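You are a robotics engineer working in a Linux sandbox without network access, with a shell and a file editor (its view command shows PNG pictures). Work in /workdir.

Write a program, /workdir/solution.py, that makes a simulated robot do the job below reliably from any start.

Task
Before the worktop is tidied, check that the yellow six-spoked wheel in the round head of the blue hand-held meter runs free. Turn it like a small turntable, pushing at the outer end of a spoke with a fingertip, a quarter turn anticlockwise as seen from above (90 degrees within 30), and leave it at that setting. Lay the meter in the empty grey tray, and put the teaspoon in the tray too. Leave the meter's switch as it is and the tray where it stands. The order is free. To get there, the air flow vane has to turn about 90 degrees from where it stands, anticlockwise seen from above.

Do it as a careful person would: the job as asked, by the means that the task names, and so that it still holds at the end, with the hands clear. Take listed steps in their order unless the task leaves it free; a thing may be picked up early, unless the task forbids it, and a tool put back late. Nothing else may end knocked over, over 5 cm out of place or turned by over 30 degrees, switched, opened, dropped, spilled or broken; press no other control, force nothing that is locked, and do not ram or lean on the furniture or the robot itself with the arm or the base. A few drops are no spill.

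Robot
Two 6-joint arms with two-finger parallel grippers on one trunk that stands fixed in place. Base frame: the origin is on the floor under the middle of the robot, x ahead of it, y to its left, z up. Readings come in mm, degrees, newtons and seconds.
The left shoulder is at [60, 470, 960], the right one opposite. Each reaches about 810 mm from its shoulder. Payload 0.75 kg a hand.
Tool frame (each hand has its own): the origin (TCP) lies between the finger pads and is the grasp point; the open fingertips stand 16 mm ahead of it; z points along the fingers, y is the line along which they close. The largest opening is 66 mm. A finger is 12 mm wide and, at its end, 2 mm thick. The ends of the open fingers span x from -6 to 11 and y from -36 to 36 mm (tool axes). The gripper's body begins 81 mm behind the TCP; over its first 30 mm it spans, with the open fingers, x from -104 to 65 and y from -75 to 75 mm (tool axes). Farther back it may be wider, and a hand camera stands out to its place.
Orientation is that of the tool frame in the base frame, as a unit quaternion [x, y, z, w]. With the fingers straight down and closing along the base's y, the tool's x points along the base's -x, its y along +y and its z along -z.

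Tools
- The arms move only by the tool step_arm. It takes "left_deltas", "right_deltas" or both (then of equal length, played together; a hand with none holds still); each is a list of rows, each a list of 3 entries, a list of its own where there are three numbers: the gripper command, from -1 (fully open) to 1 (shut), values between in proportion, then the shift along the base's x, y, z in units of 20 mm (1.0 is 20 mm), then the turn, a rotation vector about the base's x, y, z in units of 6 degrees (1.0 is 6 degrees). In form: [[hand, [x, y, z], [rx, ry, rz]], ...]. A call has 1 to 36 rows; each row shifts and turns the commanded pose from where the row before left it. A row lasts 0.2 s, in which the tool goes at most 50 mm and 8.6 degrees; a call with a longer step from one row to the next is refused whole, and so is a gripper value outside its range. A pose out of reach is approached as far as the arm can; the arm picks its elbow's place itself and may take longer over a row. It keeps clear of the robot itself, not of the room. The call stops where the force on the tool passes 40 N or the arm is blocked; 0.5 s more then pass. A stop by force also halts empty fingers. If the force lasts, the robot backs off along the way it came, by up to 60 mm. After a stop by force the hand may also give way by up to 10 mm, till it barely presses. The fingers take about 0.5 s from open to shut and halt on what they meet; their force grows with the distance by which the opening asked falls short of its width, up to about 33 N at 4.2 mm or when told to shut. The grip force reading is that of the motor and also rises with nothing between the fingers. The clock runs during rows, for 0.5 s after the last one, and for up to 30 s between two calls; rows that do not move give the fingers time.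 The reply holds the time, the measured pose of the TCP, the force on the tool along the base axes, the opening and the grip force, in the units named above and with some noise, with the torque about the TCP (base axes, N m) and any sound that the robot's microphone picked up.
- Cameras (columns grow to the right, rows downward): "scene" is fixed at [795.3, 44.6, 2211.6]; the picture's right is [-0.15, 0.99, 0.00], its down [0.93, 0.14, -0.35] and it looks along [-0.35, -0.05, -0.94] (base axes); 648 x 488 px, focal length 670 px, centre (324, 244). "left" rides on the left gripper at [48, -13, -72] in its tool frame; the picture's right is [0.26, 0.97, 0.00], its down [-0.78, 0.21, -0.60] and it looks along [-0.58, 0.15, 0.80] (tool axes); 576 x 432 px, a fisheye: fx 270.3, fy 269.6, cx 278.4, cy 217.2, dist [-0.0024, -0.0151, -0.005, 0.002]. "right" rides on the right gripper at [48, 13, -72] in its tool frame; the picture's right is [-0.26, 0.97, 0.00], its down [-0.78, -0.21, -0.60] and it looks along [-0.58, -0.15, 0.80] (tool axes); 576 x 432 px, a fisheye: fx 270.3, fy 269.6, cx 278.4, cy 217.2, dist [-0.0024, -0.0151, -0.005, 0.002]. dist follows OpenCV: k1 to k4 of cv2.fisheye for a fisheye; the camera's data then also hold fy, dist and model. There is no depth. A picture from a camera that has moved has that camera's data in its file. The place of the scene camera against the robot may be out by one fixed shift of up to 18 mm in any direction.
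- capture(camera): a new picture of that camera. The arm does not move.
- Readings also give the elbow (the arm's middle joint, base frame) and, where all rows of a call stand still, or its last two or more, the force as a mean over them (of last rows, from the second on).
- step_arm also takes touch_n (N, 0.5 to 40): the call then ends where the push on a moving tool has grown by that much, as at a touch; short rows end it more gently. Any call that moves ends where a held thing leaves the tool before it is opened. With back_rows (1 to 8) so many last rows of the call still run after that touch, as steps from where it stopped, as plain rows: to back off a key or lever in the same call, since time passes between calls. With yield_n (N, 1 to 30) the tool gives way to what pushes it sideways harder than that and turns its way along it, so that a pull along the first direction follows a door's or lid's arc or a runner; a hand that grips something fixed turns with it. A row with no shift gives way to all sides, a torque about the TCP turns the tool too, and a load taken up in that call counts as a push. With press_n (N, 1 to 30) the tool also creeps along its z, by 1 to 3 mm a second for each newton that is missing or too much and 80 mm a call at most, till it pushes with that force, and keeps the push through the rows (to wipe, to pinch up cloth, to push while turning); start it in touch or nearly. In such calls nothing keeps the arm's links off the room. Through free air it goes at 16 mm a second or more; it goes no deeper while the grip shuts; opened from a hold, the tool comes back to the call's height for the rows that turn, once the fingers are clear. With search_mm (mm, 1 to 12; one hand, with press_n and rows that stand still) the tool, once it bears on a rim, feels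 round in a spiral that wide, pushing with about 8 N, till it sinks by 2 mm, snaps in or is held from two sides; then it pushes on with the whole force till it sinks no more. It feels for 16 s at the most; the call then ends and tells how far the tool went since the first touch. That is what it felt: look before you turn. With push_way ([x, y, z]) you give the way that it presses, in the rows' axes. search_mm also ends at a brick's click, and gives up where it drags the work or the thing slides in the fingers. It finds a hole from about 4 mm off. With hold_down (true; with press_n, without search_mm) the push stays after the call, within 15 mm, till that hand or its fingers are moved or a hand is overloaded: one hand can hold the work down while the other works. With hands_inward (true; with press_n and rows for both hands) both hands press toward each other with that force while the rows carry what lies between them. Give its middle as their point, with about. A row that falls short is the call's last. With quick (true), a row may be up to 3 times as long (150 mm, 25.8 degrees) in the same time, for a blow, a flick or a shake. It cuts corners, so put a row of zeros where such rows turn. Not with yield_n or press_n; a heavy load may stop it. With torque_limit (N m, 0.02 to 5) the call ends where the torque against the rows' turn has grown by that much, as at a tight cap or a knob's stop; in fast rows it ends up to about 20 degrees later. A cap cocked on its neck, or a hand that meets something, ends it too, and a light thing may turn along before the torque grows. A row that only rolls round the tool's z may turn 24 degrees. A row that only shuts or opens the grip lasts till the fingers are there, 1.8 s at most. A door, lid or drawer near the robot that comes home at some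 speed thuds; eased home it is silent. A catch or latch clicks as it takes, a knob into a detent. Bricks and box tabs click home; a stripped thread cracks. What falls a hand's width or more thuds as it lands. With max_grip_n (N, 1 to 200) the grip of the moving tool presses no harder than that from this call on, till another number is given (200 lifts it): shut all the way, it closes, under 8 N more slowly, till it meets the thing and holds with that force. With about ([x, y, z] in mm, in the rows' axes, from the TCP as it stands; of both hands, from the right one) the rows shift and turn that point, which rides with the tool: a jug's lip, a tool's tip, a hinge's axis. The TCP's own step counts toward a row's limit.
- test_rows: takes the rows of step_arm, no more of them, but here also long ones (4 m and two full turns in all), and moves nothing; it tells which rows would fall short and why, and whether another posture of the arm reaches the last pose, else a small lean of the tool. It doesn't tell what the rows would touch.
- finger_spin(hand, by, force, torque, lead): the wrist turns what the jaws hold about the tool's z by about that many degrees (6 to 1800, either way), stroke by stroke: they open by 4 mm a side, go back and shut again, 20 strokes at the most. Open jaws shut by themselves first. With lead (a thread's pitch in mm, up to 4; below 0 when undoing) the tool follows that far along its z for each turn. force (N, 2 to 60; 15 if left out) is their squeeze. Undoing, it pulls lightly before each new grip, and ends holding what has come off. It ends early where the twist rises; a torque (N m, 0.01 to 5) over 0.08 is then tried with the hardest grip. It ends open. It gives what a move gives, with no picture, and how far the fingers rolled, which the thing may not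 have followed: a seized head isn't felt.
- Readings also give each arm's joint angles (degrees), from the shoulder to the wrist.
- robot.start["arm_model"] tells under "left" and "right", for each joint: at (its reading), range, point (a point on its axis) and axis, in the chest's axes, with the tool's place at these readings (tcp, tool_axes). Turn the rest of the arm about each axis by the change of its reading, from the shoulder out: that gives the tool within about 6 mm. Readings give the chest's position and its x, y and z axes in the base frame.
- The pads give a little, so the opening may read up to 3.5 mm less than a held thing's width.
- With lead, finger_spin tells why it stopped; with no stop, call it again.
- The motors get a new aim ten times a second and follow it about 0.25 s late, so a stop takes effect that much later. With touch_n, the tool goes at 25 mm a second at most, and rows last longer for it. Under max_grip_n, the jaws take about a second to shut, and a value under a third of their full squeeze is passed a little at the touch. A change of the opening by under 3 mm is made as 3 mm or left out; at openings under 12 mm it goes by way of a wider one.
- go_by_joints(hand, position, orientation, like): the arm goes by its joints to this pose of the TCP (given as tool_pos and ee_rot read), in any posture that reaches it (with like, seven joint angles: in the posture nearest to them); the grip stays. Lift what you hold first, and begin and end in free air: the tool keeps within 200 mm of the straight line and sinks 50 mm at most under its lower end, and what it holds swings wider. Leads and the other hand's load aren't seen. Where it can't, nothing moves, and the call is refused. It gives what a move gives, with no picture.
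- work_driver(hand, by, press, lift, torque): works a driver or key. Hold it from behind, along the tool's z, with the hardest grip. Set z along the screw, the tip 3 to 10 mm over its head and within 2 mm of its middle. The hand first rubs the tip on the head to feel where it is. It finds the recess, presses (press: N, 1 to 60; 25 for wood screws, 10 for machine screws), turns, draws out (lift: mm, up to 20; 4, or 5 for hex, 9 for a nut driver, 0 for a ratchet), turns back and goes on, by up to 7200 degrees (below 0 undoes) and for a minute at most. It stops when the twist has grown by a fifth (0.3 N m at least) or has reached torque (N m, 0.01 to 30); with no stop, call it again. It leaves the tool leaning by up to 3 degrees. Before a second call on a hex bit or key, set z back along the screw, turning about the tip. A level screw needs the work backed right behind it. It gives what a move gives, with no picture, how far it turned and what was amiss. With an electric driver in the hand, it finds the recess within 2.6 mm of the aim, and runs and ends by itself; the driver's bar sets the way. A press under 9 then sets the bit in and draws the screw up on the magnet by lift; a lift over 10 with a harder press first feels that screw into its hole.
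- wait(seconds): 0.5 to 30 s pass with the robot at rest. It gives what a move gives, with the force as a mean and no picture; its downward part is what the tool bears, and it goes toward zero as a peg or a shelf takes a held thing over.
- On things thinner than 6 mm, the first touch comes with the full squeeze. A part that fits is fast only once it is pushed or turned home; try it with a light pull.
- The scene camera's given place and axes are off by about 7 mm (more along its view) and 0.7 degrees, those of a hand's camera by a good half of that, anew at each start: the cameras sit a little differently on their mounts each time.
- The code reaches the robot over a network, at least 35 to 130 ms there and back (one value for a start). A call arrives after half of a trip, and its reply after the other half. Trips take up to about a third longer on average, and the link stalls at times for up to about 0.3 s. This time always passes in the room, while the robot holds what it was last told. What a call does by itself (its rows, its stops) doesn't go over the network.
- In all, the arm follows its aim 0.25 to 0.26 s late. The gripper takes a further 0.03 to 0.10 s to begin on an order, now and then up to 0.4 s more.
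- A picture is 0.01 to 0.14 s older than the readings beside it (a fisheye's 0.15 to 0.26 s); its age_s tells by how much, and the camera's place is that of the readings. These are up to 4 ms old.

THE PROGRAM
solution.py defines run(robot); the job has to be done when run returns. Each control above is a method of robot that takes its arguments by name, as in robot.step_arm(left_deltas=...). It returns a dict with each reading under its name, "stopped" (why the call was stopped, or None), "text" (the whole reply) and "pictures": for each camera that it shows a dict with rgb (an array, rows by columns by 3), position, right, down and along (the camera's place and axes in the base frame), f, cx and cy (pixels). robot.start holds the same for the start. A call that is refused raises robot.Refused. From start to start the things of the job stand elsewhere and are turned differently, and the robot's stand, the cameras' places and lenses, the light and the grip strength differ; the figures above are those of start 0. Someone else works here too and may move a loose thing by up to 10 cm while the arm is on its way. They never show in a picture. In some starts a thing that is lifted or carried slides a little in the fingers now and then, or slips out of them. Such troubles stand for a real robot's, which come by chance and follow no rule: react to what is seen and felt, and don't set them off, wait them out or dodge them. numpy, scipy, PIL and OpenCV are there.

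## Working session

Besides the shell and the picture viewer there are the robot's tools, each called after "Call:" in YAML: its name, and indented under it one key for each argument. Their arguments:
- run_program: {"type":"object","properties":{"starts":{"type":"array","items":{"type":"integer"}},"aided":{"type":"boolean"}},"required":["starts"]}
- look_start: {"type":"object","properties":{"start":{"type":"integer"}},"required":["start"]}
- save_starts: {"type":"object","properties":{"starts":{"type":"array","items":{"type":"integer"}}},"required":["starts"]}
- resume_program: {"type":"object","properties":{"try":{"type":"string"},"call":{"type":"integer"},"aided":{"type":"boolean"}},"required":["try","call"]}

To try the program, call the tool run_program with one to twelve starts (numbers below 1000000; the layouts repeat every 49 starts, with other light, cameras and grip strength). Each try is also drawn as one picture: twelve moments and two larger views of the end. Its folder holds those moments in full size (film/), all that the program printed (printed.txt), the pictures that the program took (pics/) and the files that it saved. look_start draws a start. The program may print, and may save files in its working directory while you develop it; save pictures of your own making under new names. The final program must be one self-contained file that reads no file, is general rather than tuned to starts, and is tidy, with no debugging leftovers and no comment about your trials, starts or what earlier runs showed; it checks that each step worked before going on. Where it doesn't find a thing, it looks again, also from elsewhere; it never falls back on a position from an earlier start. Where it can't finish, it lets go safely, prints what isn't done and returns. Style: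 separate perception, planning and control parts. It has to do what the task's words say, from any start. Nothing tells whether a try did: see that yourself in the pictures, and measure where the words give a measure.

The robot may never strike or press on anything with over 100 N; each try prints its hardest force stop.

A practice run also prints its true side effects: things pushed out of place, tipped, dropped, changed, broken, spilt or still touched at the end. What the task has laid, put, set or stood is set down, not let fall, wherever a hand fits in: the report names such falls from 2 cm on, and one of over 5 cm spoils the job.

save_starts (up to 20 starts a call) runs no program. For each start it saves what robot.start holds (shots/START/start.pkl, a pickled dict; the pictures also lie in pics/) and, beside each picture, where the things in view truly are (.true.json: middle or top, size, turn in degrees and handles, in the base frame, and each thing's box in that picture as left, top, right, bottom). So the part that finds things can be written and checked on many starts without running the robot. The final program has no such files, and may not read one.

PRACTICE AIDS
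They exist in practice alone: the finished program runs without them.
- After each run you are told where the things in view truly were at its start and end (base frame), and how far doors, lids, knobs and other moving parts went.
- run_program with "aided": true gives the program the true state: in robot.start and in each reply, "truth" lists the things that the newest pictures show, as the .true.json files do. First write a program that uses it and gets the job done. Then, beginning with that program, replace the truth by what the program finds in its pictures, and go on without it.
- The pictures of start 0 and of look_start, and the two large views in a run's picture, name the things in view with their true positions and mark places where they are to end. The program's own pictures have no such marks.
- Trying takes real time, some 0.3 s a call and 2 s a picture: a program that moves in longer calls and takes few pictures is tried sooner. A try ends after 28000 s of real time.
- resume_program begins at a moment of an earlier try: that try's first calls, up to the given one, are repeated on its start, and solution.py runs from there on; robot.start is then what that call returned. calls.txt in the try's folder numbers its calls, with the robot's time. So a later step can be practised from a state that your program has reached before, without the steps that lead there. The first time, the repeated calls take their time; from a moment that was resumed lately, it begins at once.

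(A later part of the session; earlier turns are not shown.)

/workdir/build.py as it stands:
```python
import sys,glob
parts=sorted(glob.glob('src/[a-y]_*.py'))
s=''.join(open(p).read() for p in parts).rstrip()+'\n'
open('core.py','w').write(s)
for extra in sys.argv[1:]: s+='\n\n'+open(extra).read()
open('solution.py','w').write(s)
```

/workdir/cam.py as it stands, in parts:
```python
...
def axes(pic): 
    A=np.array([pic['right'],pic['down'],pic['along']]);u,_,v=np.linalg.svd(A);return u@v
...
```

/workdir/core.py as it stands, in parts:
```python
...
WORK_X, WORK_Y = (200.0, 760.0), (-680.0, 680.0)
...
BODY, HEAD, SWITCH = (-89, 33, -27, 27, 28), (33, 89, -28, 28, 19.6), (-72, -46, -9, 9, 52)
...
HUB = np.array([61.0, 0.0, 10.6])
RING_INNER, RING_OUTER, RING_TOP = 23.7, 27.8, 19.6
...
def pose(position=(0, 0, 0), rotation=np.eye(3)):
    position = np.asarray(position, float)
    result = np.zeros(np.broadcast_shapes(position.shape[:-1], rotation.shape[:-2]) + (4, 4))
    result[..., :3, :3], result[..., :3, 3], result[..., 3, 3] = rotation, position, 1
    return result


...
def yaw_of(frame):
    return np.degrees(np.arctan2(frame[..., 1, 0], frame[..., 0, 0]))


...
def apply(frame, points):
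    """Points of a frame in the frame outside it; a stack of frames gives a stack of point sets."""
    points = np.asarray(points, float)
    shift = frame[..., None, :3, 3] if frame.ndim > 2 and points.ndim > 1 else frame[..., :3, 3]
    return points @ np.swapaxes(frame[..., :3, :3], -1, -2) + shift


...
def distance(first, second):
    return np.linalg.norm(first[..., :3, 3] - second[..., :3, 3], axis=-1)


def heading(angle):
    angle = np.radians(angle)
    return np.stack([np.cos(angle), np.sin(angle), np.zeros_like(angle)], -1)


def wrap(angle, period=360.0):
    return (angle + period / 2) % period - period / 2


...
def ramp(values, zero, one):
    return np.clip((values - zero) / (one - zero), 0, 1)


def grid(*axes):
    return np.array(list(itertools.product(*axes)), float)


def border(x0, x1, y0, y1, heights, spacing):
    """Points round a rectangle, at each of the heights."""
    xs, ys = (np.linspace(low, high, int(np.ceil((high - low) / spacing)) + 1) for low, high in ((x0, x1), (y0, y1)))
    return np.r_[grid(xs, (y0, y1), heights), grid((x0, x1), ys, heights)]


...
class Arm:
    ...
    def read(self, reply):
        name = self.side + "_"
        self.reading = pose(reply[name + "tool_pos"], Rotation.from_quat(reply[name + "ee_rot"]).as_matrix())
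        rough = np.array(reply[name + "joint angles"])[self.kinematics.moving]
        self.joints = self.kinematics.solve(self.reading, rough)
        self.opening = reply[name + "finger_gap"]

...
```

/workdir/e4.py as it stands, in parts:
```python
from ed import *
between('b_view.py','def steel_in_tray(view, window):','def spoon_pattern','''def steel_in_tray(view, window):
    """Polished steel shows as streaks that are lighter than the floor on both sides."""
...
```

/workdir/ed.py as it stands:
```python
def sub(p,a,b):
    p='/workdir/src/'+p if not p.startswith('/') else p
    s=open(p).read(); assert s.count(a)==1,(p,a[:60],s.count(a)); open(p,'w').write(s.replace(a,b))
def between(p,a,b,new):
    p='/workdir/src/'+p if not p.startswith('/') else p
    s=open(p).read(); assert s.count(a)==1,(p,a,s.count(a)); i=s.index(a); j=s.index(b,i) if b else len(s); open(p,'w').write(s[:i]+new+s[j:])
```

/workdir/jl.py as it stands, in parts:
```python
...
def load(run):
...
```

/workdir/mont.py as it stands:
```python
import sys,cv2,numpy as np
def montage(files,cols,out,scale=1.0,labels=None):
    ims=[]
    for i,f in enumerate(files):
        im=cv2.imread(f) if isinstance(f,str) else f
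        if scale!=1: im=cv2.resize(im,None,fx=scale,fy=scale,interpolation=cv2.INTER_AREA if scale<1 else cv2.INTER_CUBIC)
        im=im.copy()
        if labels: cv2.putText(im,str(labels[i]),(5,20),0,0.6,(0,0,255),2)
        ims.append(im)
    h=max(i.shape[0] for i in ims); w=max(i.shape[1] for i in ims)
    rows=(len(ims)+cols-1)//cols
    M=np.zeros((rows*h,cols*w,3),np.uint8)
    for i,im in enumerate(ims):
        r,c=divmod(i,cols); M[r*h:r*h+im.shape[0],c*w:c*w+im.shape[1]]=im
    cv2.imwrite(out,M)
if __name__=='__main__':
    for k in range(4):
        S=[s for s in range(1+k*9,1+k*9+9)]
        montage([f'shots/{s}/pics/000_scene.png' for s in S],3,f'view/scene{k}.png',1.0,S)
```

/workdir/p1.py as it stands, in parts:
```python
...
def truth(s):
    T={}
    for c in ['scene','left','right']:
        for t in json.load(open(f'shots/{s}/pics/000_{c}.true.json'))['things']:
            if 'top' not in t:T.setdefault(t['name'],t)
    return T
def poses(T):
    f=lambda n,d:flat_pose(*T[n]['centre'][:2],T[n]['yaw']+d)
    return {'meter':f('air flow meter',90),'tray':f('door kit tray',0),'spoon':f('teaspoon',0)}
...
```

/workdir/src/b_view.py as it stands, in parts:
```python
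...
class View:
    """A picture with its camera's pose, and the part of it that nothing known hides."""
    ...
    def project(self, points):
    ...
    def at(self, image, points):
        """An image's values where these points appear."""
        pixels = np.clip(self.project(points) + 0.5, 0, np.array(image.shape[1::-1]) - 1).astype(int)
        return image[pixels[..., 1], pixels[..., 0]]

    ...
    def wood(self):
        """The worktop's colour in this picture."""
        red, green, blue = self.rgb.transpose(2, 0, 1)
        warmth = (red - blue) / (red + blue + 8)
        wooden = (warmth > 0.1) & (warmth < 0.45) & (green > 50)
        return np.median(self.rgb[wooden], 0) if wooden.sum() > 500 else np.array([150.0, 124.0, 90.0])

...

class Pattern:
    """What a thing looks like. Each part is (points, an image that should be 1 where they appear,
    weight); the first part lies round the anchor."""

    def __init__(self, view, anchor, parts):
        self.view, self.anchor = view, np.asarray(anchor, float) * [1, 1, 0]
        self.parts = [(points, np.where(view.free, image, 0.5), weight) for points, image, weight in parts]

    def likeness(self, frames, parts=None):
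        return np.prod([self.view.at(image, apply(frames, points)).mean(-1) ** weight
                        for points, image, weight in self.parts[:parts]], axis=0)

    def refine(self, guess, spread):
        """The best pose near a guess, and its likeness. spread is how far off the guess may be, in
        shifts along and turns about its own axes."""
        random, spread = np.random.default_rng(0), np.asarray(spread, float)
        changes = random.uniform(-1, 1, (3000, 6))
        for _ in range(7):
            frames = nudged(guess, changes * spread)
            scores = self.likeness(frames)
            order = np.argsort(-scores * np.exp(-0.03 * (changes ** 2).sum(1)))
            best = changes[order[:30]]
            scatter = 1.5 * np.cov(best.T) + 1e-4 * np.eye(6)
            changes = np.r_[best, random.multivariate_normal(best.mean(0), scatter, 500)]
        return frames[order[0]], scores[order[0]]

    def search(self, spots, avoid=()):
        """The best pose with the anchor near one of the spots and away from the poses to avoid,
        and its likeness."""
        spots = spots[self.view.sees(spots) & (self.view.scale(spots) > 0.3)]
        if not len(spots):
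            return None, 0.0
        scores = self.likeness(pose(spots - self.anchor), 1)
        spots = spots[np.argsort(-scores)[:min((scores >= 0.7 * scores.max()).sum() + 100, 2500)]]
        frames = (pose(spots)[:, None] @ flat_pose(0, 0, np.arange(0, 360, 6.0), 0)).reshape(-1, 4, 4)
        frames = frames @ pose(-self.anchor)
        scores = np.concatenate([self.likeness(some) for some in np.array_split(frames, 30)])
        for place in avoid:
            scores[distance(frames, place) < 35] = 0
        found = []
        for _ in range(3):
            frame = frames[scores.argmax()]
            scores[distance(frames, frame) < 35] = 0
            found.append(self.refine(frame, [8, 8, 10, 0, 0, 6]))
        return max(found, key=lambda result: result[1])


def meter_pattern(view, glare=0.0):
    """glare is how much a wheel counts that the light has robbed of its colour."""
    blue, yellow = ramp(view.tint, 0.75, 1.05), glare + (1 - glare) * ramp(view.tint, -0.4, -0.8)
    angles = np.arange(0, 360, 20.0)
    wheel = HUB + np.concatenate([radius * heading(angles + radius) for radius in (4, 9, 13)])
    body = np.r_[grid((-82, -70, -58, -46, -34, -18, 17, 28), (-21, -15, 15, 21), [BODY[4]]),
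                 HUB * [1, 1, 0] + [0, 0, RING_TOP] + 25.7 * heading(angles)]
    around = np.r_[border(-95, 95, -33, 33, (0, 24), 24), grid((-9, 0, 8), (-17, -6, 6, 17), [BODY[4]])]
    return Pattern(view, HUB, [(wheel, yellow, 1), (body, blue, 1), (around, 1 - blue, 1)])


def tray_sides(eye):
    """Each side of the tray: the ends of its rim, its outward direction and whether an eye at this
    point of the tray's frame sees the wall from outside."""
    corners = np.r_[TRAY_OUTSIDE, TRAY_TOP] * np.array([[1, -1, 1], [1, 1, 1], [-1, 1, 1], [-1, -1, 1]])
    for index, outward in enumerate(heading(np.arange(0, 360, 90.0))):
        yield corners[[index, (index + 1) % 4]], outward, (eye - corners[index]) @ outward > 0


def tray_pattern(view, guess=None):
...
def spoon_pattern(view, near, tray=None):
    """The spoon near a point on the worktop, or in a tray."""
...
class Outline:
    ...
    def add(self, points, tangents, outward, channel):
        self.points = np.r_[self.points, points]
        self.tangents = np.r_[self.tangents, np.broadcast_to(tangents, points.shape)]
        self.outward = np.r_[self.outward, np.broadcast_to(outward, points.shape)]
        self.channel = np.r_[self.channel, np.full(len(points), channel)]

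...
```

```bash
cd /workdir && nproc && cat > sc.py <<'E'
# scene search statistics
from p1 import *
import glob,os
np.set_printoptions(precision=2,suppress=True,linewidth=200)
def cases():
    A=[]
    for s in sorted(int(x) for x in os.listdir('shots')):
        try:A.append((str(s),pickle.load(open(f'shots/{s}/start.pkl','rb'))['pictures']['scene'],poses(truth(s))))
        except KeyError:pass
    seen=set()
    for r in sorted(glob.glob('runs/0[1-9]?_start*'))[::-1]:
        s=int(r.split('start')[1]);f=sorted(glob.glob(r+'/pics/*_scene.png'))
        if len(f)<2 or s in seen or int(r[5:8])<11 or s%49>37:continue
        seen.add(s);p=json.load(open(f[1][:-3]+'json'));p['rgb']=cv2.imread(f[1])[...,::-1].copy();A.append(('r%d'%s,p,poses(truth(s%49))))
    return A
def one(a):
    tag,pic,P=a;v=View(pic);o=[]
    for n,pat,sp,per in (('meter',meter_pattern(v),5,360),('tray',tray_pattern(v),10,180),('spoon',spoon_pattern(v,np.array([420,0,915])),5,360)):
        if n not in WHICH:continue
        sp=grid(np.arange(*WORK_X,sp),np.arange(*WORK_Y,sp),[915]);F,sc=pat.search(sp)
        T,lt=pat.refine(P[n],[25,25,8,0,0,4]);_,lf=pat.search(sp,[P[n]@pose(d) for d in grid((-100,-50,0,50,100),(-60,-30,0,30,60),[0])])
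        ok=distance(F,P[n])<45 and abs(wrap(yaw_of(F)-yaw_of(P[n]),per))<12
        o.append((n,tag,bool(ok),sc,lt,lf,np.array([v.at(im,apply(T,p)).mean() for p,im,w in pat.parts])))
    return o
WHICH=sys.argv[1:] or ('meter','tray','spoon')
if __name__=='__main__':
    R=sum(Pool().map(one,cases()),[])
    for n in WHICH:
        r=sorted([x for x in R if x[0]==n],key=lambda x:x[4]-x[5])
        print(n,len(r),'wrong',sum(not x[2] for x in r),'true pct',np.percentile([x[4] for x in r],[0,3,10,25,50]),'false pct',np.percentile([x[5] for x in r],[50,90,97,100]))
        for x in r[:10]:print('   ',x[1],x[2],'found %.2f true %.2f false %.2f'%x[3:6],x[6])
E
time python sc.py
```

```text
2
meter 118 wrong 1 true pct [0.23 0.34 0.64 0.75 0.81] false pct [0.23 0.31 0.34 0.44]
    r16 False found 0.24 true 0.28 false 0.24 [0.44 0.64 1.  ]
    16 True found 0.30 true 0.30 false 0.24 [0.47 0.63 1.  ]
    r9 True found 0.23 true 0.23 false 0.17 [0.57 0.41 1.  ]
    9 True found 0.24 true 0.24 false 0.16 [0.58 0.4  1.  ]
    85 True found 0.39 true 0.38 false 0.26 [1.   0.38 1.  ]
    8 True found 0.49 true 0.49 false 0.17 [0.61 0.8  1.  ]
    r8 True found 0.50 true 0.50 false 0.17 [0.67 0.73 1.  ]
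    r0 True found 0.58 true 0.58 false 0.25 [0.94 0.62 1.  ]
    28 True found 0.60 true 0.60 false 0.24 [0.97 0.62 1.  ]
    111 True found 0.68 true 0.68 false 0.31 [1.   0.68 1.  ]
tray 118 wrong 0 true pct [0.3  0.47 0.52 0.67 0.78] false pct [0.26 0.32 0.35 0.37]
    85 True found 0.43 true 0.42 false 0.27 [0.83 0.97 0.57]
    r0 True found 0.49 true 0.49 false 0.32 [0.99 0.84 0.85]
    98 True found 0.49 true 0.49 false 0.28 [0.77 1.   0.63]
    102 True found 0.46 true 0.46 false 0.25 [0.88 1.   0.53]
    34 True found 0.42 true 0.42 false 0.21 [0.76 0.96 0.62]
    115 True found 0.48 true 0.49 false 0.26 [0.81 0.98 0.63]
    14 True found 0.54 true 0.54 false 0.30 [0.94 1.   0.57]
    52 True found 0.50 true 0.50 false 0.26 [0.83 0.98 0.63]
    82 True found 0.52 true 0.52 false 0.26 [0.98 0.81 0.99]
    64 True found 0.51 true 0.51 false 0.24 [0.8  1.   0.63]
spoon 118 wrong 2 true pct [0.18 0.45 0.71 0.81 0.89] false pct [0.2  0.26 0.3  0.38]
    109 False found 0.26 true 0.26 false 0.26 [0.53 0.56 0.94]
    r9 True found 0.18 true 0.18 false 0.10 [0.39 0.52 0.94]
    80 False found 0.20 true 0.22 false 0.11 [0.97 0.67 0.58]
    r16 True found 0.40 true 0.39 false 0.15 [0.97 0.41 1.  ]
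    r14 True found 0.51 true 0.51 false 0.22 [0.95 0.54 1.  ]
    31 True found 0.50 true 0.50 false 0.21 [1.   0.72 0.84]
    14 True found 0.54 true 0.54 false 0.21 [0.94 0.58 1.  ]
    119 True found 0.63 true 0.62 false 0.21 [0.88 0.94 0.87]
    82 True found 0.79 true 0.79 false 0.34 [0.98 0.81 1.  ]
    50 True found 0.72 true 0.71 false 0.26 [0.98 0.76 0.98]
real	3m46.480s
user	6m46.251s
sys	0m8.358s
```

```bash
cd /workdir && cat > w4.py <<'E'
from sc import *
from mont import montage
C={c[0]:c for c in cases()};ims=[];lab=[]
for n,tags in (('meter',['r16','r9','85','8','r0','28']),('spoon',['109','r9','80','r16','r14','31'])):
    for t in tags:
        _,pic,P=C[t];v=View(pic);c=v.project(P[n][:3,3]);im=cv2.getRectSubPix(np.ascontiguousarray(pic['rgb'][...,::-1]),(110,110),tuple(map(float,c)))
        ims.append(cv2.resize(im,(220,220),interpolation=cv2.INTER_CUBIC));lab.append(t)
        if n=='meter':
            pat=meter_pattern(v);T,_=pat.refine(P[n],[25,25,8,0,0,4])
            print(t,v.wood.round(),[np.percentile(v.at(v.tint,apply(T,p)),[10,25,50,75,90]) for p,_,_ in pat.parts[:2]],'tray',np.median(v.at(v.tint,apply(P['tray'],grid(range(-60,61,20),range(-40,41,20),[3])))).round(2))
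montage(ims,6,'view/m.png',1,lab)
o=[]
for t,(_,pic,P) in C.items():
    v=View(pic);o.append(np.median(v.at(v.tint,apply(P['tray'],grid(range(-60,61,20),range(-40,41,20),[3])))))
print(np.percentile(o,[0,5,25,50,75,95,100]))
E
python w4.py
```

```text
r16 [167. 153. 126.] [array([-0.87, -0.66, -0.51, -0.5 , -0.47]), array([0.54, 0.79, 1.03, 1.09, 1.13])] tray 0.42
r9 [157. 140. 114.] [array([-0.92, -0.78, -0.59, -0.52, -0.51]), array([0.42, 0.54, 0.87, 0.98, 1.09])] tray 0.5
85 [136. 108.  73.] [array([-2.33, -2.01, -1.73, -1.46, -1.34]), array([0.42, 0.44, 0.78, 1.06, 1.25])] tray 0.51
8 [143. 128.  98.] [array([-0.73, -0.7 , -0.68, -0.59, -0.54]), array([0.84, 0.92, 1.21, 1.28, 1.33])] tray 0.51
r0 [175. 152. 114.] [array([-1.06, -0.88, -0.81, -0.77, -0.72]), array([0.62, 0.87, 1.  , 1.03, 1.07])] tray 0.35
28 [195. 163. 119.] [array([-1.11, -1.02, -0.93, -0.85, -0.76]), array([0.44, 0.64, 0.99, 1.05, 1.07])] tray 0.39
[0.31 0.37 0.44 0.48 0.51 0.55 0.58]
```

View /workdir/view/m.png

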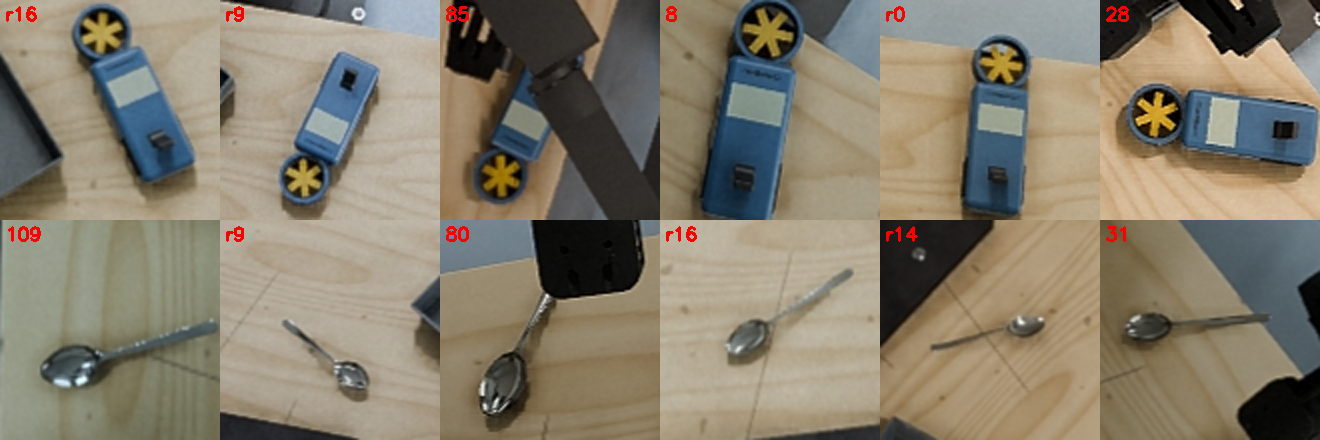

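```bash
cd /workdir && cat > e5.py <<'E'
from ed import *
between('b_view.py','class Pattern:','        random, spread = np.random','''class Pattern:
    """What a thing looks like. Each part is (points, an image that should be 1 where they appear,
    weight). The first few parts (round_parts) lie round the anchor, however the thing is turned."""

    def __init__(self, view, anchor, parts, round_parts=1):
        self.view, self.anchor, self.round_parts = view, np.asarray(anchor, float) * [1, 1, 0], round_parts
        self.parts = [(points, np.where(view.free, image, np.nan), weight) for points, image, weight in parts]

    def likeness(self, frames, unseen, parts=None):
        """How well the picture fits each pose, from 0 to 1; unseen is what a hidden point counts."""
        return np.prod([np.nan_to_num(self.view.at(image, apply(frames, points)), nan=unseen).mean(-1) ** weight
                        for points, image, weight in self.parts[:parts]], axis=0)

    def refine(self, guess, spread, unseen=0.5):
        """The best pose near a guess, and its likeness. spread is how far off the guess may be, in
        shifts along and turns about its own axes."""
''')
sub('b_view.py','scores = self.likeness(frames)\n','scores = self.likeness(frames, unseen)\n')
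sub('b_view.py','def search(self, spots, avoid=()):','def search(self, spots, avoid=(), unseen=0.25):')
sub('b_view.py','self.likeness(pose(spots - self.anchor), 1)','self.likeness(pose(spots - self.anchor), unseen, self.round_parts)')
sub('b_view.py','scores >= 0.7 * scores.max()','scores >= 0.5 * scores.max()')
sub('b_view.py','self.likeness(some) for','self.likeness(some, unseen) for')
sub('b_view.py','[8, 8, 10, 0, 0, 6]))','[8, 8, 10, 0, 0, 6], unseen))')
between('b_view.py','    blue, yellow = ramp(view.tint, 0.75','def tray_sides','''    blue, yellow = ramp(view.tint, 0.62, 0.9), glare + (1 - glare) * ramp(view.tint, -0.25, -0.55)
    angles = np.arange(0, 360, 20.0)
    wheel = HUB + np.concatenate([radius * heading(angles + radius) for radius in (4, 9, 13)])
    ring = HUB * [1, 1, 0] + [0, 0, RING_TOP] + 25.7 * heading(angles)
    body = grid((-82, -70, -58, -46, -34, -18, 17, 28), (-21, -15, 15, 21), [BODY[4]])
    around = np.r_[border(-95, 95, -33, 33, (0, 24), 24), grid((-9, 0, 8), (-17, -6, 6, 17), [BODY[4]])]
    return Pattern(view, HUB, [(wheel, yellow, 1), (ring, ramp(view.tint, 0.3, 0.8), 0.7), (body, blue, 1),
                               (around, 1 - blue, 1)], 2)


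''')
s=open('sc.py').read().replace("v.at(im,apply(T,p)).mean()","np.nanmean(v.at(im,apply(T,p)))");open('sc.py','w').write(s)
E
python e5.py && python build.py trace.py && cat > w5.py <<'E'
from sc import *
import core
C=[c for i,c in enumerate(cases()) if c[0] in('109','r9','r16','r14','31','14','119','82','50','9','16') or i%6==0]
def f(a):
    lo,hi,t0,t1=a
    def steel_on_wood(view, window):
        ground = cv2.medianBlur(view.rgb.astype(np.uint8), window).astype(np.float32)
        red, blue = ground[..., 0], ground[..., 2]
        colour = np.maximum(red - blue, 0.15 * (view.wood[0] - view.wood[2]))
        greyer=np.log((view.rgb[...,2]+6)/(view.rgb[...,0]+6)*(red+6)/(blue+6))
        return np.maximum(ramp((view.rgb[..., 0] - view.rgb[..., 2]) / colour, lo,hi),ramp(greyer,t0,t1)) * (red - blue > 0.1 * (red + blue))
    core.steel_on_wood=steel_on_wood;o=[]
    for tag,pic,P in C:
        v=View(pic);pat=spoon_pattern(v,np.array([420,0,915]));sp=grid(np.arange(*WORK_X,5),np.arange(*WORK_Y,5),[915])
        T,lt=pat.refine(P['spoon'],[25,25,8,0,0,4]);_,lf=pat.search(sp,[P['spoon']@pose(d) for d in grid((-100,-50,0,50,100),(-60,-30,0,30,60),[0])]);o.append((lt,lf))
    o=np.array(o);i=np.argsort(o[:,0])[:5];return a,[C[k][0] for k in i],o[i,0],o[i,1],np.median(o,0),o[:,1].max()
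for r in Pool().map(f,[(.88,.5,9,10),(.92,.68,9,10),(.88,.5,.04,.16),(.92,.68,.03,.12)]):print(*r)
E
time python w5.py; python sc.py meter
```

```text
(0.88, 0.5, 9, 10) ['r9', '109', 'r16', '31', 'r14'] [0.18 0.26 0.39 0.5  0.51] [0.1  0.26 0.12 0.21 0.26] [0.86 0.21] 0.34218386
(0.92, 0.68, 9, 10) ['r9', '109', 'r16', '31', '119'] [0.18 0.26 0.47 0.53 0.66] [0.14 0.44 0.15 0.21 0.22] [0.83 0.23] 0.43673202
(0.88, 0.5, 0.04, 0.16) ['r9', '109', 'r16', 'r14', '31'] [0.18 0.26 0.39 0.5  0.51] [0.13 0.27 0.13 0.29 0.32] [0.88 0.27] 0.3605626
(0.92, 0.68, 0.03, 0.12) ['r9', '109', 'r16', '31', '119'] [0.18 0.26 0.47 0.52 0.59] [0.14 0.42 0.24 0.36 0.32] [0.81 0.31] 0.42311433
meter 118 wrong 0 true pct [0.43 0.76 0.84 0.9  0.95] false pct [0.04 0.17 0.21 0.28]
    85 True found 0.43 true 0.43 false 0.17 [1.   0.95 0.45 1.  ]
    109 True found 0.92 true 0.92 false 0.28 [1.   1.   1.   0.92]
    107 True found 0.89 true 0.90 false 0.23 [0.99 0.98 1.   0.92]
    16 True found 0.75 true 0.75 false 0.05 [0.94 0.86 0.9  0.99]
    67 True found 0.92 true 0.92 false 0.22 [1.   1.   1.   0.92]
    r16 True found 0.75 true 0.76 false 0.05 [0.9  0.81 0.97 1.  ]
    81 True found 0.78 true 0.77 false 0.07 [0.98 0.84 0.97 0.92]
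    118 True found 0.89 true 0.89 false 0.18 [1.   1.   0.96 0.92]
    65 True found 0.77 true 0.77 false 0.05 [1.   0.73 1.   0.96]
    66 True found 0.85 true 0.85 false 0.12 [0.98 0.9  1.   0.93]
real	0m47.220s
user	1m22.594s
sys	0m1.723s
```

```bash
cd /workdir && ls && wc -l src/*.py && cat src/a_head.py src/b_view.py
```

```text
an1.py
an2.py
build.py
cam.py
core.py
e1.py
e2.py
e3.py
e4.py
e5.py
ed.py
ev.sh
explib.py
geo1.py
geo2.py
geo3.py
jl.py
jp.py
kin.py
lp.py
mont.py
old
p1.py
p2.py
p3.py
p4.py
p5.py
pics
q1.py
q2.py
runs
sc.py
shots
showlog.py
sm.sh
solution.py
src
start0
summ.py
t1.py
tol.py
tr.sh
trace.py
v1.py
v2.py
v3.py
view
w1.py
w2.py
w3.py
w4.py
w5.py
x1.py
x2.py
x3.py
x4.py
x5.py
x6.py
  168 src/a_head.py
  315 src/b_view.py
  104 src/c_meter.py
  116 src/d_world.py
  129 src/e_kin.py
  186 src/f_plan.py
  138 src/g_arm.py
  366 src/h_job.py
 1522 total
"""Turn the air flow meter's wheel a quarter turn, then lay the meter and the teaspoon in the tray.

Lengths are in mm and angles in degrees. A pose is a 4 x 4 matrix, or a stack of them. The frame of
a thing has its origin under the thing's middle on the surface it lies on, x along its length, z up.
"""
import copy
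import itertools
from collections import Counter, defaultdict, namedtuple
from functools import cached_property, partial, reduce

import cv2
import numpy as np
from scipy import ndimage
from scipy.spatial.transform import Rotation

# ======================================================================================
# Shapes and sizes
# ======================================================================================

WORKTOP_Z = 915.0
WORK_X, WORK_Y = (200.0, 760.0), (-680.0, 680.0)
WHEEL_TURN, WHEEL_TOLERANCE = 90.0, 30.0

# A thing is made of boxes (x from, x to, y from, y to, top). The meter's x points to its round
# head, the spoon's to its bowl.
Shape = namedtuple("Shape", "name boxes")
BODY, HEAD, SWITCH = (-89, 33, -27, 27, 28), (33, 89, -28, 28, 19.6), (-72, -46, -9, 9, 52)
METER = Shape("meter", (BODY, HEAD, SWITCH))
SPOON = Shape("teaspoon", ((-70, 25, -4.5, 4.5, 14), (25, 70, -14.5, 14.5, 12)))
TRAY = Shape("tray", ((-110, 110, 75, 80, 40), (-110, 110, -80, -75, 40),
                      (105, 110, -80, 80, 40), (-110, -105, -80, 80, 40)))
TRAY_OUTSIDE, TRAY_INSIDE, TRAY_TOP, TRAY_FLOOR = np.array([110.0, 80.0]), np.array([105.0, 75.0]), 40.0, 3.0
LEAST_LIKENESS = {METER: 0.2, SPOON: 0.35, TRAY: 0.3}

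DISPLAY_X, DISPLAY_HALF_WIDTH = (-13.6, 12.6), 21.5
HUB = np.array([61.0, 0.0, 10.6])
RING_INNER, RING_OUTER, RING_TOP = 23.7, 27.8, 19.6
SPOKE_LENGTH, SPOKE_HALF_WIDTH, SPOKE_PITCH = 20.1, 3.65, 60.0
BOWL, BOWL_HALF = np.array([47.5, 0.0, 8.0]), np.array([22.5, 14.5, 0.0])

# Hand, in the tool frame. A finger is a wedge that ends in a thin edge along x.
FULL_OPENING = 66.0
TIP_Z, TIP_X, TIP_INSET = 16.0, (-0.7, 8.7), 0.6
CAMERA_MOUNT = {
    "left": ([48.2, -12.9, -71.6], [0.256, 0.9667, 0.0], [-0.577, 0.153, 0.8023]),
    "right": ([48.3, 12.9, -71.8], [-0.256, 0.9667, 0.0], [-0.577, -0.153, 0.8023]),
}

# How a thing is held: where along it and with the fingertips how high, the opening and the greatest
# sideways lean for taking it and for letting go, and the openings that mean it is in the hand.
Grip = namedtuple("Grip", "along tip_height take release held")
Handling = namedtuple("Handling", "opening lean")
GRIPS = {METER: Grip((-8, -22, 6), 7.0, Handling(FULL_OPENING, 7.0), Handling(63.0, 14.0), (48.0, 60.0)),
         SPOON: Grip((-15, -30), 0.0, Handling(30.0, 10.0), Handling(20.0, 26.0), (0.5, 12.0))}
PUSH_OPENING, PUSH_RADIUS = 22.0, 16.0
CARRY_MARGIN = 14.0
CARRY_HEIGHT = TRAY_TOP + CARRY_MARGIN
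CLUTTER_HEIGHT, CLUTTER_MARGIN = 60.0, 28.0

# Near full stretch, the joints' friction reads as a large force that stops the arm.
LEAST_SLACK, GOOD_SLACK = 20.0, 38.0
MOST_BEND, HOVER_TIP = 122.0, 9.0
FREE_HEIGHT, LOOKOUT_HEIGHT = 100.0, 150.0
PARK = np.array([250.0, 560.0, 1130.0])
MOST_ROUNDS, MOST_FAILURES = 24, 5


class Trouble(Exception):
    """A step did not work."""


# ======================================================================================
# Geometry
# ======================================================================================

def pose(position=(0, 0, 0), rotation=np.eye(3)):
    position = np.asarray(position, float)
    result = np.zeros(np.broadcast_shapes(position.shape[:-1], rotation.shape[:-2]) + (4, 4))
    result[..., :3, :3], result[..., :3, 3], result[..., 3, 3] = rotation, position, 1
    return result


def turn(vector):
    """Rotation matrix of a rotation vector."""
    return Rotation.from_rotvec(np.radians(vector)).as_matrix()


def turn_between(start, end):
    """Rotation vector that takes one pose's axes to another's."""
    return np.degrees(Rotation.from_matrix(end[:3, :3] @ start[:3, :3].T).as_rotvec())


def flat_pose(x, y, yaw, z=WORKTOP_Z):
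    return pose(np.stack(np.broadcast_arrays(x, y, z), -1), turn(np.multiply.outer(yaw, [0, 0, 1])))


def yaw_of(frame):
    return np.degrees(np.arctan2(frame[..., 1, 0], frame[..., 0, 0]))


def tilt_of(frame):
    return np.degrees(np.arccos(np.clip(frame[..., 2, 2], -1, 1)))


def apply(frame, points):
    """Points of a frame in the frame outside it; a stack of frames gives a stack of point sets."""
    points = np.asarray(points, float)
    shift = frame[..., None, :3, 3] if frame.ndim > 2 and points.ndim > 1 else frame[..., :3, 3]
    return points @ np.swapaxes(frame[..., :3, :3], -1, -2) + shift


def inverse(frame):
    return np.linalg.inv(frame)


def raised(frame, height):
    return pose([0, 0, height]) @ frame


def nudged(frame, change, about=(0, 0, 0)):
    """The pose shifted by change[:3] and turned by change[3:6] about a point, all in its own axes."""
    rotation = turn(change[..., 3:6])
    return frame @ pose(change[..., :3] + np.asarray(about) - rotation @ about, rotation)


def distance(first, second):
    return np.linalg.norm(first[..., :3, 3] - second[..., :3, 3], axis=-1)


def heading(angle):
    angle = np.radians(angle)
    return np.stack([np.cos(angle), np.sin(angle), np.zeros_like(angle)], -1)


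def wrap(angle, period=360.0):
    return (angle + period / 2) % period - period / 2


def unit(vectors):
    return vectors / np.maximum(np.linalg.norm(vectors, axis=-1, keepdims=True), 1e-9)


def ramp(values, zero, one):
    return np.clip((values - zero) / (one - zero), 0, 1)


def grid(*axes):
    return np.array(list(itertools.product(*axes)), float)


def border(x0, x1, y0, y1, heights, spacing):
    """Points round a rectangle, at each of the heights."""
    xs, ys = (np.linspace(low, high, int(np.ceil((high - low) / spacing)) + 1) for low, high in ((x0, x1), (y0, y1)))
    return np.r_[grid(xs, (y0, y1), heights), grid((x0, x1), ys, heights)]


def footprint(shape):
    return np.concatenate([border(*box[:4], [0], 14) for box in shape.boxes])


def finger_corners(height, opening, sign):
    """Corners of a finger's cross-section at a height above its tip, those on its back first."""
    pad = opening / 2 - TIP_INSET
    xs = TIP_X[0] - 0.36 * height, TIP_X[1] + 0.22 * height + 0.5 * max(height - 45, 0)
    ys = pad + 1.5 + 0.35 * min(height, 50), pad + 0.05 * height
    return np.array([[x, sign * y, TIP_Z - height] for y in ys for x in xs])


# ======================================================================================
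# Perception
# ======================================================================================

class View:
    """A picture with its camera's pose, and the part of it that nothing known hides."""

    def __init__(self, picture, camera=None):
        if camera is None:
            axes = np.array([picture["right"], picture["down"], picture["along"]]).T
            camera = pose(picture["position"], Rotation.from_matrix(axes).as_matrix())
        self.picture, self.camera = picture, camera
        self.fisheye = picture.get("model") == "fisheye"
        self.focal = np.array([picture["f"], picture.get("fy", picture["f"])])
        self.centre = np.array([picture["cx"], picture["cy"]])
        self.rgb = cv2.GaussianBlur(np.asarray(picture["rgb"], np.float32), (0, 0), 0.7)
        rows, columns = self.rgb.shape[:2]
        self.free = np.zeros((rows, columns), np.uint8)
        self.free[4:-4, 4:-4] = 1
        if self.fisheye:
            self.free &= cv2.circle(np.zeros_like(self.free), (columns // 2, rows // 2), int(0.478 * columns), 1, -1)

    def project(self, points):
        local = apply(inverse(self.camera), points)
        if not self.fisheye:
            return self.centre + self.focal * local[..., :2] / local[..., 2:]
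        radius = np.maximum(np.hypot(local[..., 0], local[..., 1]), 1e-9)
        angle = np.minimum(np.arctan2(radius, local[..., 2]), 1.5)
        bent = angle * np.polyval([*self.picture["dist"][::-1], 1.0], angle ** 2)
        return self.centre + self.focal * local[..., :2] * (bent / radius)[..., None]

    def scale(self, point):
        """Pixels to a millimetre at a point."""
        return self.focal[0] / np.linalg.norm(point - self.camera[:3, 3], axis=-1)

    def covered_by(self, points):
        """The part of the picture that a convex body with these corners covers."""
        hull = cv2.convexHull(self.project(points).round().astype(np.int32))
        return cv2.fillConvexPoly(np.zeros_like(self.free), hull, 1)

    def hide(self, points):
        self.free = self.free & ~cv2.dilate(self.covered_by(points), np.ones((5, 5)))

    def floor_of(self, tray):
        """This view with all but the tray's floor left out."""
        view, (x, y) = copy.copy(self), TRAY_INSIDE - 3
        for height in (TRAY_FLOOR, TRAY_TOP):
            view.free = view.free & self.covered_by(apply(tray, border(-x, x, -y, y, [height], 20)))
        return view

    def hide_fingers(self, tool, opening):
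        for sign, height in itertools.product((1, -1), range(0, 80, 10)):
            piece = apply(tool, np.r_[finger_corners(height, opening, sign), finger_corners(height + 10, opening, sign)])
            if apply(inverse(self.camera), piece)[:, 2].min() > 8:
                self.hide(piece)

    def hide_thing(self, shape, frame):
        self.hide(apply(frame, np.concatenate([border(*box[:4], (0, box[4]), 20) for box in shape.boxes])))

    def at(self, image, points):
        """An image's values where these points appear."""
        pixels = np.clip(self.project(points) + 0.5, 0, np.array(image.shape[1::-1]) - 1).astype(int)
        return image[pixels[..., 1], pixels[..., 0]]

    def sees(self, points):
        return self.at(self.free, points) > 0

    @cached_property
    def wood(self):
        """The worktop's colour in this picture."""
        red, green, blue = self.rgb.transpose(2, 0, 1)
        warmth = (red - blue) / (red + blue + 8)
        wooden = (warmth > 0.1) & (warmth < 0.45) & (green > 50)
        return np.median(self.rgb[wooden], 0) if wooden.sum() > 500 else np.array([150.0, 124.0, 90.0])

    @cached_property
    def tint(self):
        """Blueness beside the worktop: wood is near 0, grey near 0.5, blue over 1, yellow under -1."""
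        logs = np.log((self.rgb + 6) / (self.wood + 6))
        return logs[..., 2] - logs[..., 0]

    @cached_property
    def shade(self):
        """Brightness beside the worktop's."""
        return self.rgb[..., 1] / self.wood[1]

    @cached_property
    def woodiness(self):
        return ramp(self.tint, 0.34, 0.18) * ramp(self.tint, -0.8, -0.5)


class Pattern:
    """What a thing looks like. Each part is (points, an image that should be 1 where they appear,
    weight). The first few parts (round_parts) lie round the anchor, however the thing is turned."""

    def __init__(self, view, anchor, parts, round_parts=1):
        self.view, self.anchor, self.round_parts = view, np.asarray(anchor, float) * [1, 1, 0], round_parts
        self.parts = [(points, np.where(view.free, image, np.nan), weight) for points, image, weight in parts]

    def likeness(self, frames, unseen, parts=None):
        """How well the picture fits each pose, from 0 to 1; unseen is what a hidden point counts."""
        return np.prod([np.nan_to_num(self.view.at(image, apply(frames, points)), nan=unseen).mean(-1) ** weight
                        for points, image, weight in self.parts[:parts]], axis=0)

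    def refine(self, guess, spread, unseen=0.5):
        """The best pose near a guess, and its likeness. spread is how far off the guess may be, in
        shifts along and turns about its own axes."""
        random, spread = np.random.default_rng(0), np.asarray(spread, float)
        changes = random.uniform(-1, 1, (3000, 6))
        for _ in range(7):
            frames = nudged(guess, changes * spread)
            scores = self.likeness(frames, unseen)
            order = np.argsort(-scores * np.exp(-0.03 * (changes ** 2).sum(1)))
            best = changes[order[:30]]
            scatter = 1.5 * np.cov(best.T) + 1e-4 * np.eye(6)
            changes = np.r_[best, random.multivariate_normal(best.mean(0), scatter, 500)]
        return frames[order[0]], scores[order[0]]

    def search(self, spots, avoid=(), unseen=0.25):
        """The best pose with the anchor near one of the spots and away from the poses to avoid,
        and its likeness."""
        spots = spots[self.view.sees(spots) & (self.view.scale(spots) > 0.3)]
        if not len(spots):
            return None, 0.0
        scores = self.likeness(pose(spots - self.anchor), unseen, self.round_parts)
        spots = spots[np.argsort(-scores)[:min((scores >= 0.5 * scores.max()).sum() + 100, 2500)]]
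        frames = (pose(spots)[:, None] @ flat_pose(0, 0, np.arange(0, 360, 6.0), 0)).reshape(-1, 4, 4)
        frames = frames @ pose(-self.anchor)
        scores = np.concatenate([self.likeness(some, unseen) for some in np.array_split(frames, 30)])
        for place in avoid:
            scores[distance(frames, place) < 35] = 0
        found = []
        for _ in range(3):
            frame = frames[scores.argmax()]
            scores[distance(frames, frame) < 35] = 0
            found.append(self.refine(frame, [8, 8, 10, 0, 0, 6], unseen))
        return max(found, key=lambda result: result[1])


def meter_pattern(view, glare=0.0):
    """glare is how much a wheel counts that the light has robbed of its colour."""
    blue, yellow = ramp(view.tint, 0.62, 0.9), glare + (1 - glare) * ramp(view.tint, -0.25, -0.55)
    angles = np.arange(0, 360, 20.0)
    wheel = HUB + np.concatenate([radius * heading(angles + radius) for radius in (4, 9, 13)])
    ring = HUB * [1, 1, 0] + [0, 0, RING_TOP] + 25.7 * heading(angles)
    body = grid((-82, -70, -58, -46, -34, -18, 17, 28), (-21, -15, 15, 21), [BODY[4]])
    around = np.r_[border(-95, 95, -33, 33, (0, 24), 24), grid((-9, 0, 8), (-17, -6, 6, 17), [BODY[4]])]
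    return Pattern(view, HUB, [(wheel, yellow, 1), (ring, ramp(view.tint, 0.3, 0.8), 0.7), (body, blue, 1),
                               (around, 1 - blue, 1)], 2)


def tray_sides(eye):
    """Each side of the tray: the ends of its rim, its outward direction and whether an eye at this
    point of the tray's frame sees the wall from outside."""
    corners = np.r_[TRAY_OUTSIDE, TRAY_TOP] * np.array([[1, -1, 1], [1, 1, 1], [-1, 1, 1], [-1, -1, 1]])
    for index, outward in enumerate(heading(np.arange(0, 360, 90.0))):
        yield corners[[index, (index + 1) % 4]], outward, (eye - corners[index]) @ outward > 0


def tray_pattern(view, guess=None):
    grey = ramp(view.shade, 0.27, 0.42) * ramp(view.shade, 1.25, 1.0) * (1 - view.woodiness)
    floor = np.concatenate([radius * heading(np.arange(0, 360, 30.0)) for radius in (25, 60)]) + [0, 0, TRAY_TOP]
    eye = np.zeros(3) if guess is None else apply(inverse(guess), view.camera[:3, 3])
    inside, around = [], []
    for ends, outward, facing in tray_sides(eye):
        rim = np.linspace(*ends, 10)[1:-1]
        for margin in (3, 9, 15):
            inside.extend(rim - margin * outward)
            around.extend(rim * [1, 1, not facing] + margin * outward)
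    return Pattern(view, (0, 0, 0), [(floor, 0.4 + 0.6 * grey, 1), (np.array(inside), 1 - view.woodiness, 3),
                                     (np.array(around), view.woodiness, 1)])


def steel_on_wood(view, window):
    """Polished steel lacks the colour of the wood round it."""
    ground = cv2.medianBlur(view.rgb.astype(np.uint8), window).astype(np.float32)
    red, blue = ground[..., 0], ground[..., 2]
    colour = np.maximum(red - blue, 0.15 * (view.wood[0] - view.wood[2]))
    return ramp((view.rgb[..., 0] - view.rgb[..., 2]) / colour, 0.88, 0.5) * (red - blue > 0.1 * (red + blue))


def steel_in_tray(view, window):
    """Polished steel shows as streaks that are lighter than the floor on both sides."""
    light = np.log(view.rgb[..., 1] + 15)
    darkest = ndimage.minimum_filter(np.where(view.free, light, np.inf), window // 3)
    floor = ndimage.maximum_filter(np.where(view.free, darkest, 0), window // 3)
    return ramp(ndimage.grey_closing((light - floor) * view.free, window // 12), 0.18, 0.38)


def spoon_pattern(view, near, tray=None):
    """The spoon near a point on the worktop, or in a tray."""
    window = 2 * int(np.clip(30 * view.scale(near), 8, 60)) + 1
    view = view if tray is None else view.floor_of(tray)
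    steel = (steel_on_wood if tray is None else steel_in_tray)(view, window) * ramp(np.abs(view.tint), 1.1, 0.8)
    angles, xs = np.arange(0, 360, 20.0), np.linspace(-67, 20, 16)
    bowl = BOWL + np.concatenate([share * BOWL_HALF * heading(angles) for share in (0.4, 0.85)])
    middle = np.c_[xs, 0 * xs, np.interp(xs, (-70, 0, 25), (2, 11, 10))]
    width = np.outer(np.interp(xs, (-40, 10), (4.2, 2.1)), (0, 1, 0))
    handle = np.r_[middle - 0.5 * width, middle + 0.5 * width]
    around = np.r_[middle + width + (0, 4, 0), middle - width - (0, 4, 0), grid((-75, -80), (-2, 2), [2]),
                   BOWL + (BOWL_HALF + (4, 4, 0)) * heading(np.arange(-150, 151, 20.0))]
    plain = (1 - steel) * (view.woodiness if tray is None else 1)
    return Pattern(view, BOWL, [(bowl, steel, 1), (handle, steel, 1), (around, plain, 2)])


class Outline:
    """Points on a thing's edges, each with the edge's direction, its outward side and the
    index of the picture channel that drops across it."""

    def __init__(self):
        self.points, self.tangents, self.outward = np.empty((3, 0, 3))
        self.channel = np.empty(0, int)

    def add(self, points, tangents, outward, channel):
        self.points = np.r_[self.points, points]
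        self.tangents = np.r_[self.tangents, np.broadcast_to(tangents, points.shape)]
        self.outward = np.r_[self.outward, np.broadcast_to(outward, points.shape)]
        self.channel = np.r_[self.channel, np.full(len(points), channel)]

    def add_line(self, start, end, outward, channel, count):
        start, end = np.asarray(start, float), np.asarray(end, float)
        shares = np.linspace(0.12, 0.88, count)[:, None]
        self.add(start + shares * (end - start), unit(end - start), outward, channel)

    def in_picture(self, view, frame):
        """Pixels of the points, and the outward normals of the edges there."""
        pixels = view.project(apply(frame, self.points))
        along = view.project(apply(frame, self.points + 0.1 * self.tangents)) - pixels
        normals = unit(along[:, ::-1] * [1, -1])
        outward = view.project(apply(frame, self.points + 0.1 * self.outward)) - pixels
        return pixels, normals * np.where((normals * outward).sum(1) < 0, -1, 1)[:, None]

    def profiles(self, channels, pixels):
        """Channel values at pixels, which are indexed by the outline's points first."""
        values = np.zeros(pixels.shape[:-1])
        for index in np.unique(self.channel):
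            chosen = pixels[self.channel == index]
            values[self.channel == index] = ndimage.map_coordinates(
                channels[index], [chosen[..., 1], chosen[..., 0]], order=1, mode="nearest")
        return values


def fit_outline(view, channels, model, showing, spread, reaches, contrast):
    """Fit a model to the picture's edges.

    model(change) gives an outline and its pose, showing(outline, pose) the points that are in sight.
    spread is the change to be expected in each parameter, reaches are the search distances in
    pixels, round by round. Returns the change and which points lie on an edge.
    """
    spread = np.asarray(spread, float)
    change = np.zeros(len(spread))

    def pixels_at(values):
        outline, frame = model(values)
        return view.project(apply(frame, outline.points))

    for reach in reaches:
        outline, frame = model(change)
        pixels, normals = outline.in_picture(view, frame)
        offsets = np.arange(-reach - 0.75, reach + 0.76, 0.25)
        values = outline.profiles(channels, pixels[:, None] + offsets[:, None] * normals[:, None])
        drops, offsets = values[:, :-6] - values[:, 6:], offsets[3:-3]
        best = (drops * (1 - 0.4 * (offsets / reach) ** 2)).argmax(1)
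        near = np.abs(offsets - offsets[best, None]) <= 1.5
        peak = np.where(near, drops, 0).max(1)
        weights = np.where(near, np.maximum(drops - 0.7 * peak[:, None], 0), 0)
        misses = (weights * offsets).sum(1) / np.maximum(weights.sum(1), 1e-9)
        found = showing(outline, frame) & (peak > contrast) & (np.abs(misses) < reach - 0.25)
        slopes = np.stack([((pixels_at(change + 0.01 * step) - pixels) * normals).sum(1) / 0.01
                           for step in np.eye(len(spread))], 1)
        step, noise = np.zeros(len(spread)), max(0.5, reach / 4)
        for _ in range(6):
            trust = found / (noise ** 2 + (misses - slopes @ step) ** 2)
            step = np.linalg.solve(slopes.T @ (slopes * trust[:, None]) + np.diag(spread ** -2),
                                   slopes.T @ (trust * misses) - change / spread ** 2)
        change = change + step
    return change, found & (np.abs(misses - slopes @ step) < 1.0)


def edge_scores(view, channels, outline, frames, showing, limit):
    """How well the outline lies on edges at each of several nearby poses."""
    _, normals = outline.in_picture(view, frames[len(frames) // 2])
    pixels = view.project(apply(frames, outline.points)).swapaxes(0, 1)
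    drops = (outline.profiles(channels, pixels - 2 * normals[:, None])
             - outline.profiles(channels, pixels + 2 * normals[:, None]))
    return np.clip(drops[showing], -limit, limit).mean(0) / limit


def nominal_mount(side):
    position, right, along = (np.array(vector) for vector in CAMERA_MOUNT[side])
    return pose(position, Rotation.from_matrix(np.c_[right, np.cross(along, right), along]).as_matrix())


def measure_mount(picture, side):
    """The hand camera's pose in the tool frame, from the outline of the open fingers.
    Also returns the share of that outline that was found."""
    outline = Outline()
    heights = np.linspace(1.5, 24, 14)[:, None]
    for sign in (1, -1):
        pad = sign * (FULL_OPENING / 2 - TIP_INSET)
        for corner, slope, outward in (([TIP_X[1], sign * 35.3, TIP_Z], [0.21, sign * 0.42, -1], [1, 0, 0]),
                                       ([TIP_X[0], pad, TIP_Z], [-0.35, sign * 0.1, -1], [-1, -sign, 0])):
            outline.add(corner + heights * slope, slope, outward, 0)
        outline.add_line([TIP_X[0] + 1, pad, TIP_Z], [TIP_X[1] - 1, pad, TIP_Z], [0, -sign, 1], 0, 7)
    view = View(picture, nominal_mount(side))
    darkness = -view.rgb.max(2)
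    everywhere = np.ones(len(outline.points), bool)
    frames = pose(grid(np.arange(-9, 9.1, 0.75), np.arange(-7.5, 7.6, 0.75), np.arange(-10, 10.1, 2)))
    start = frames[edge_scores(view, [-np.log(25 - darkness)], outline, frames, everywhere, 0.6).argmax()]
    eye = view.camera[:3, 3]
    change, found = fit_outline(view, [darkness], lambda values: (outline, nudged(start, values, eye)),
                                lambda *_: everywhere, [3, 3, 3, 0.15, 0.15, 0.15], (5, 3, 2, 2), 12)
    return inverse(nudged(start, change, eye)) @ view.camera, found.mean()
```

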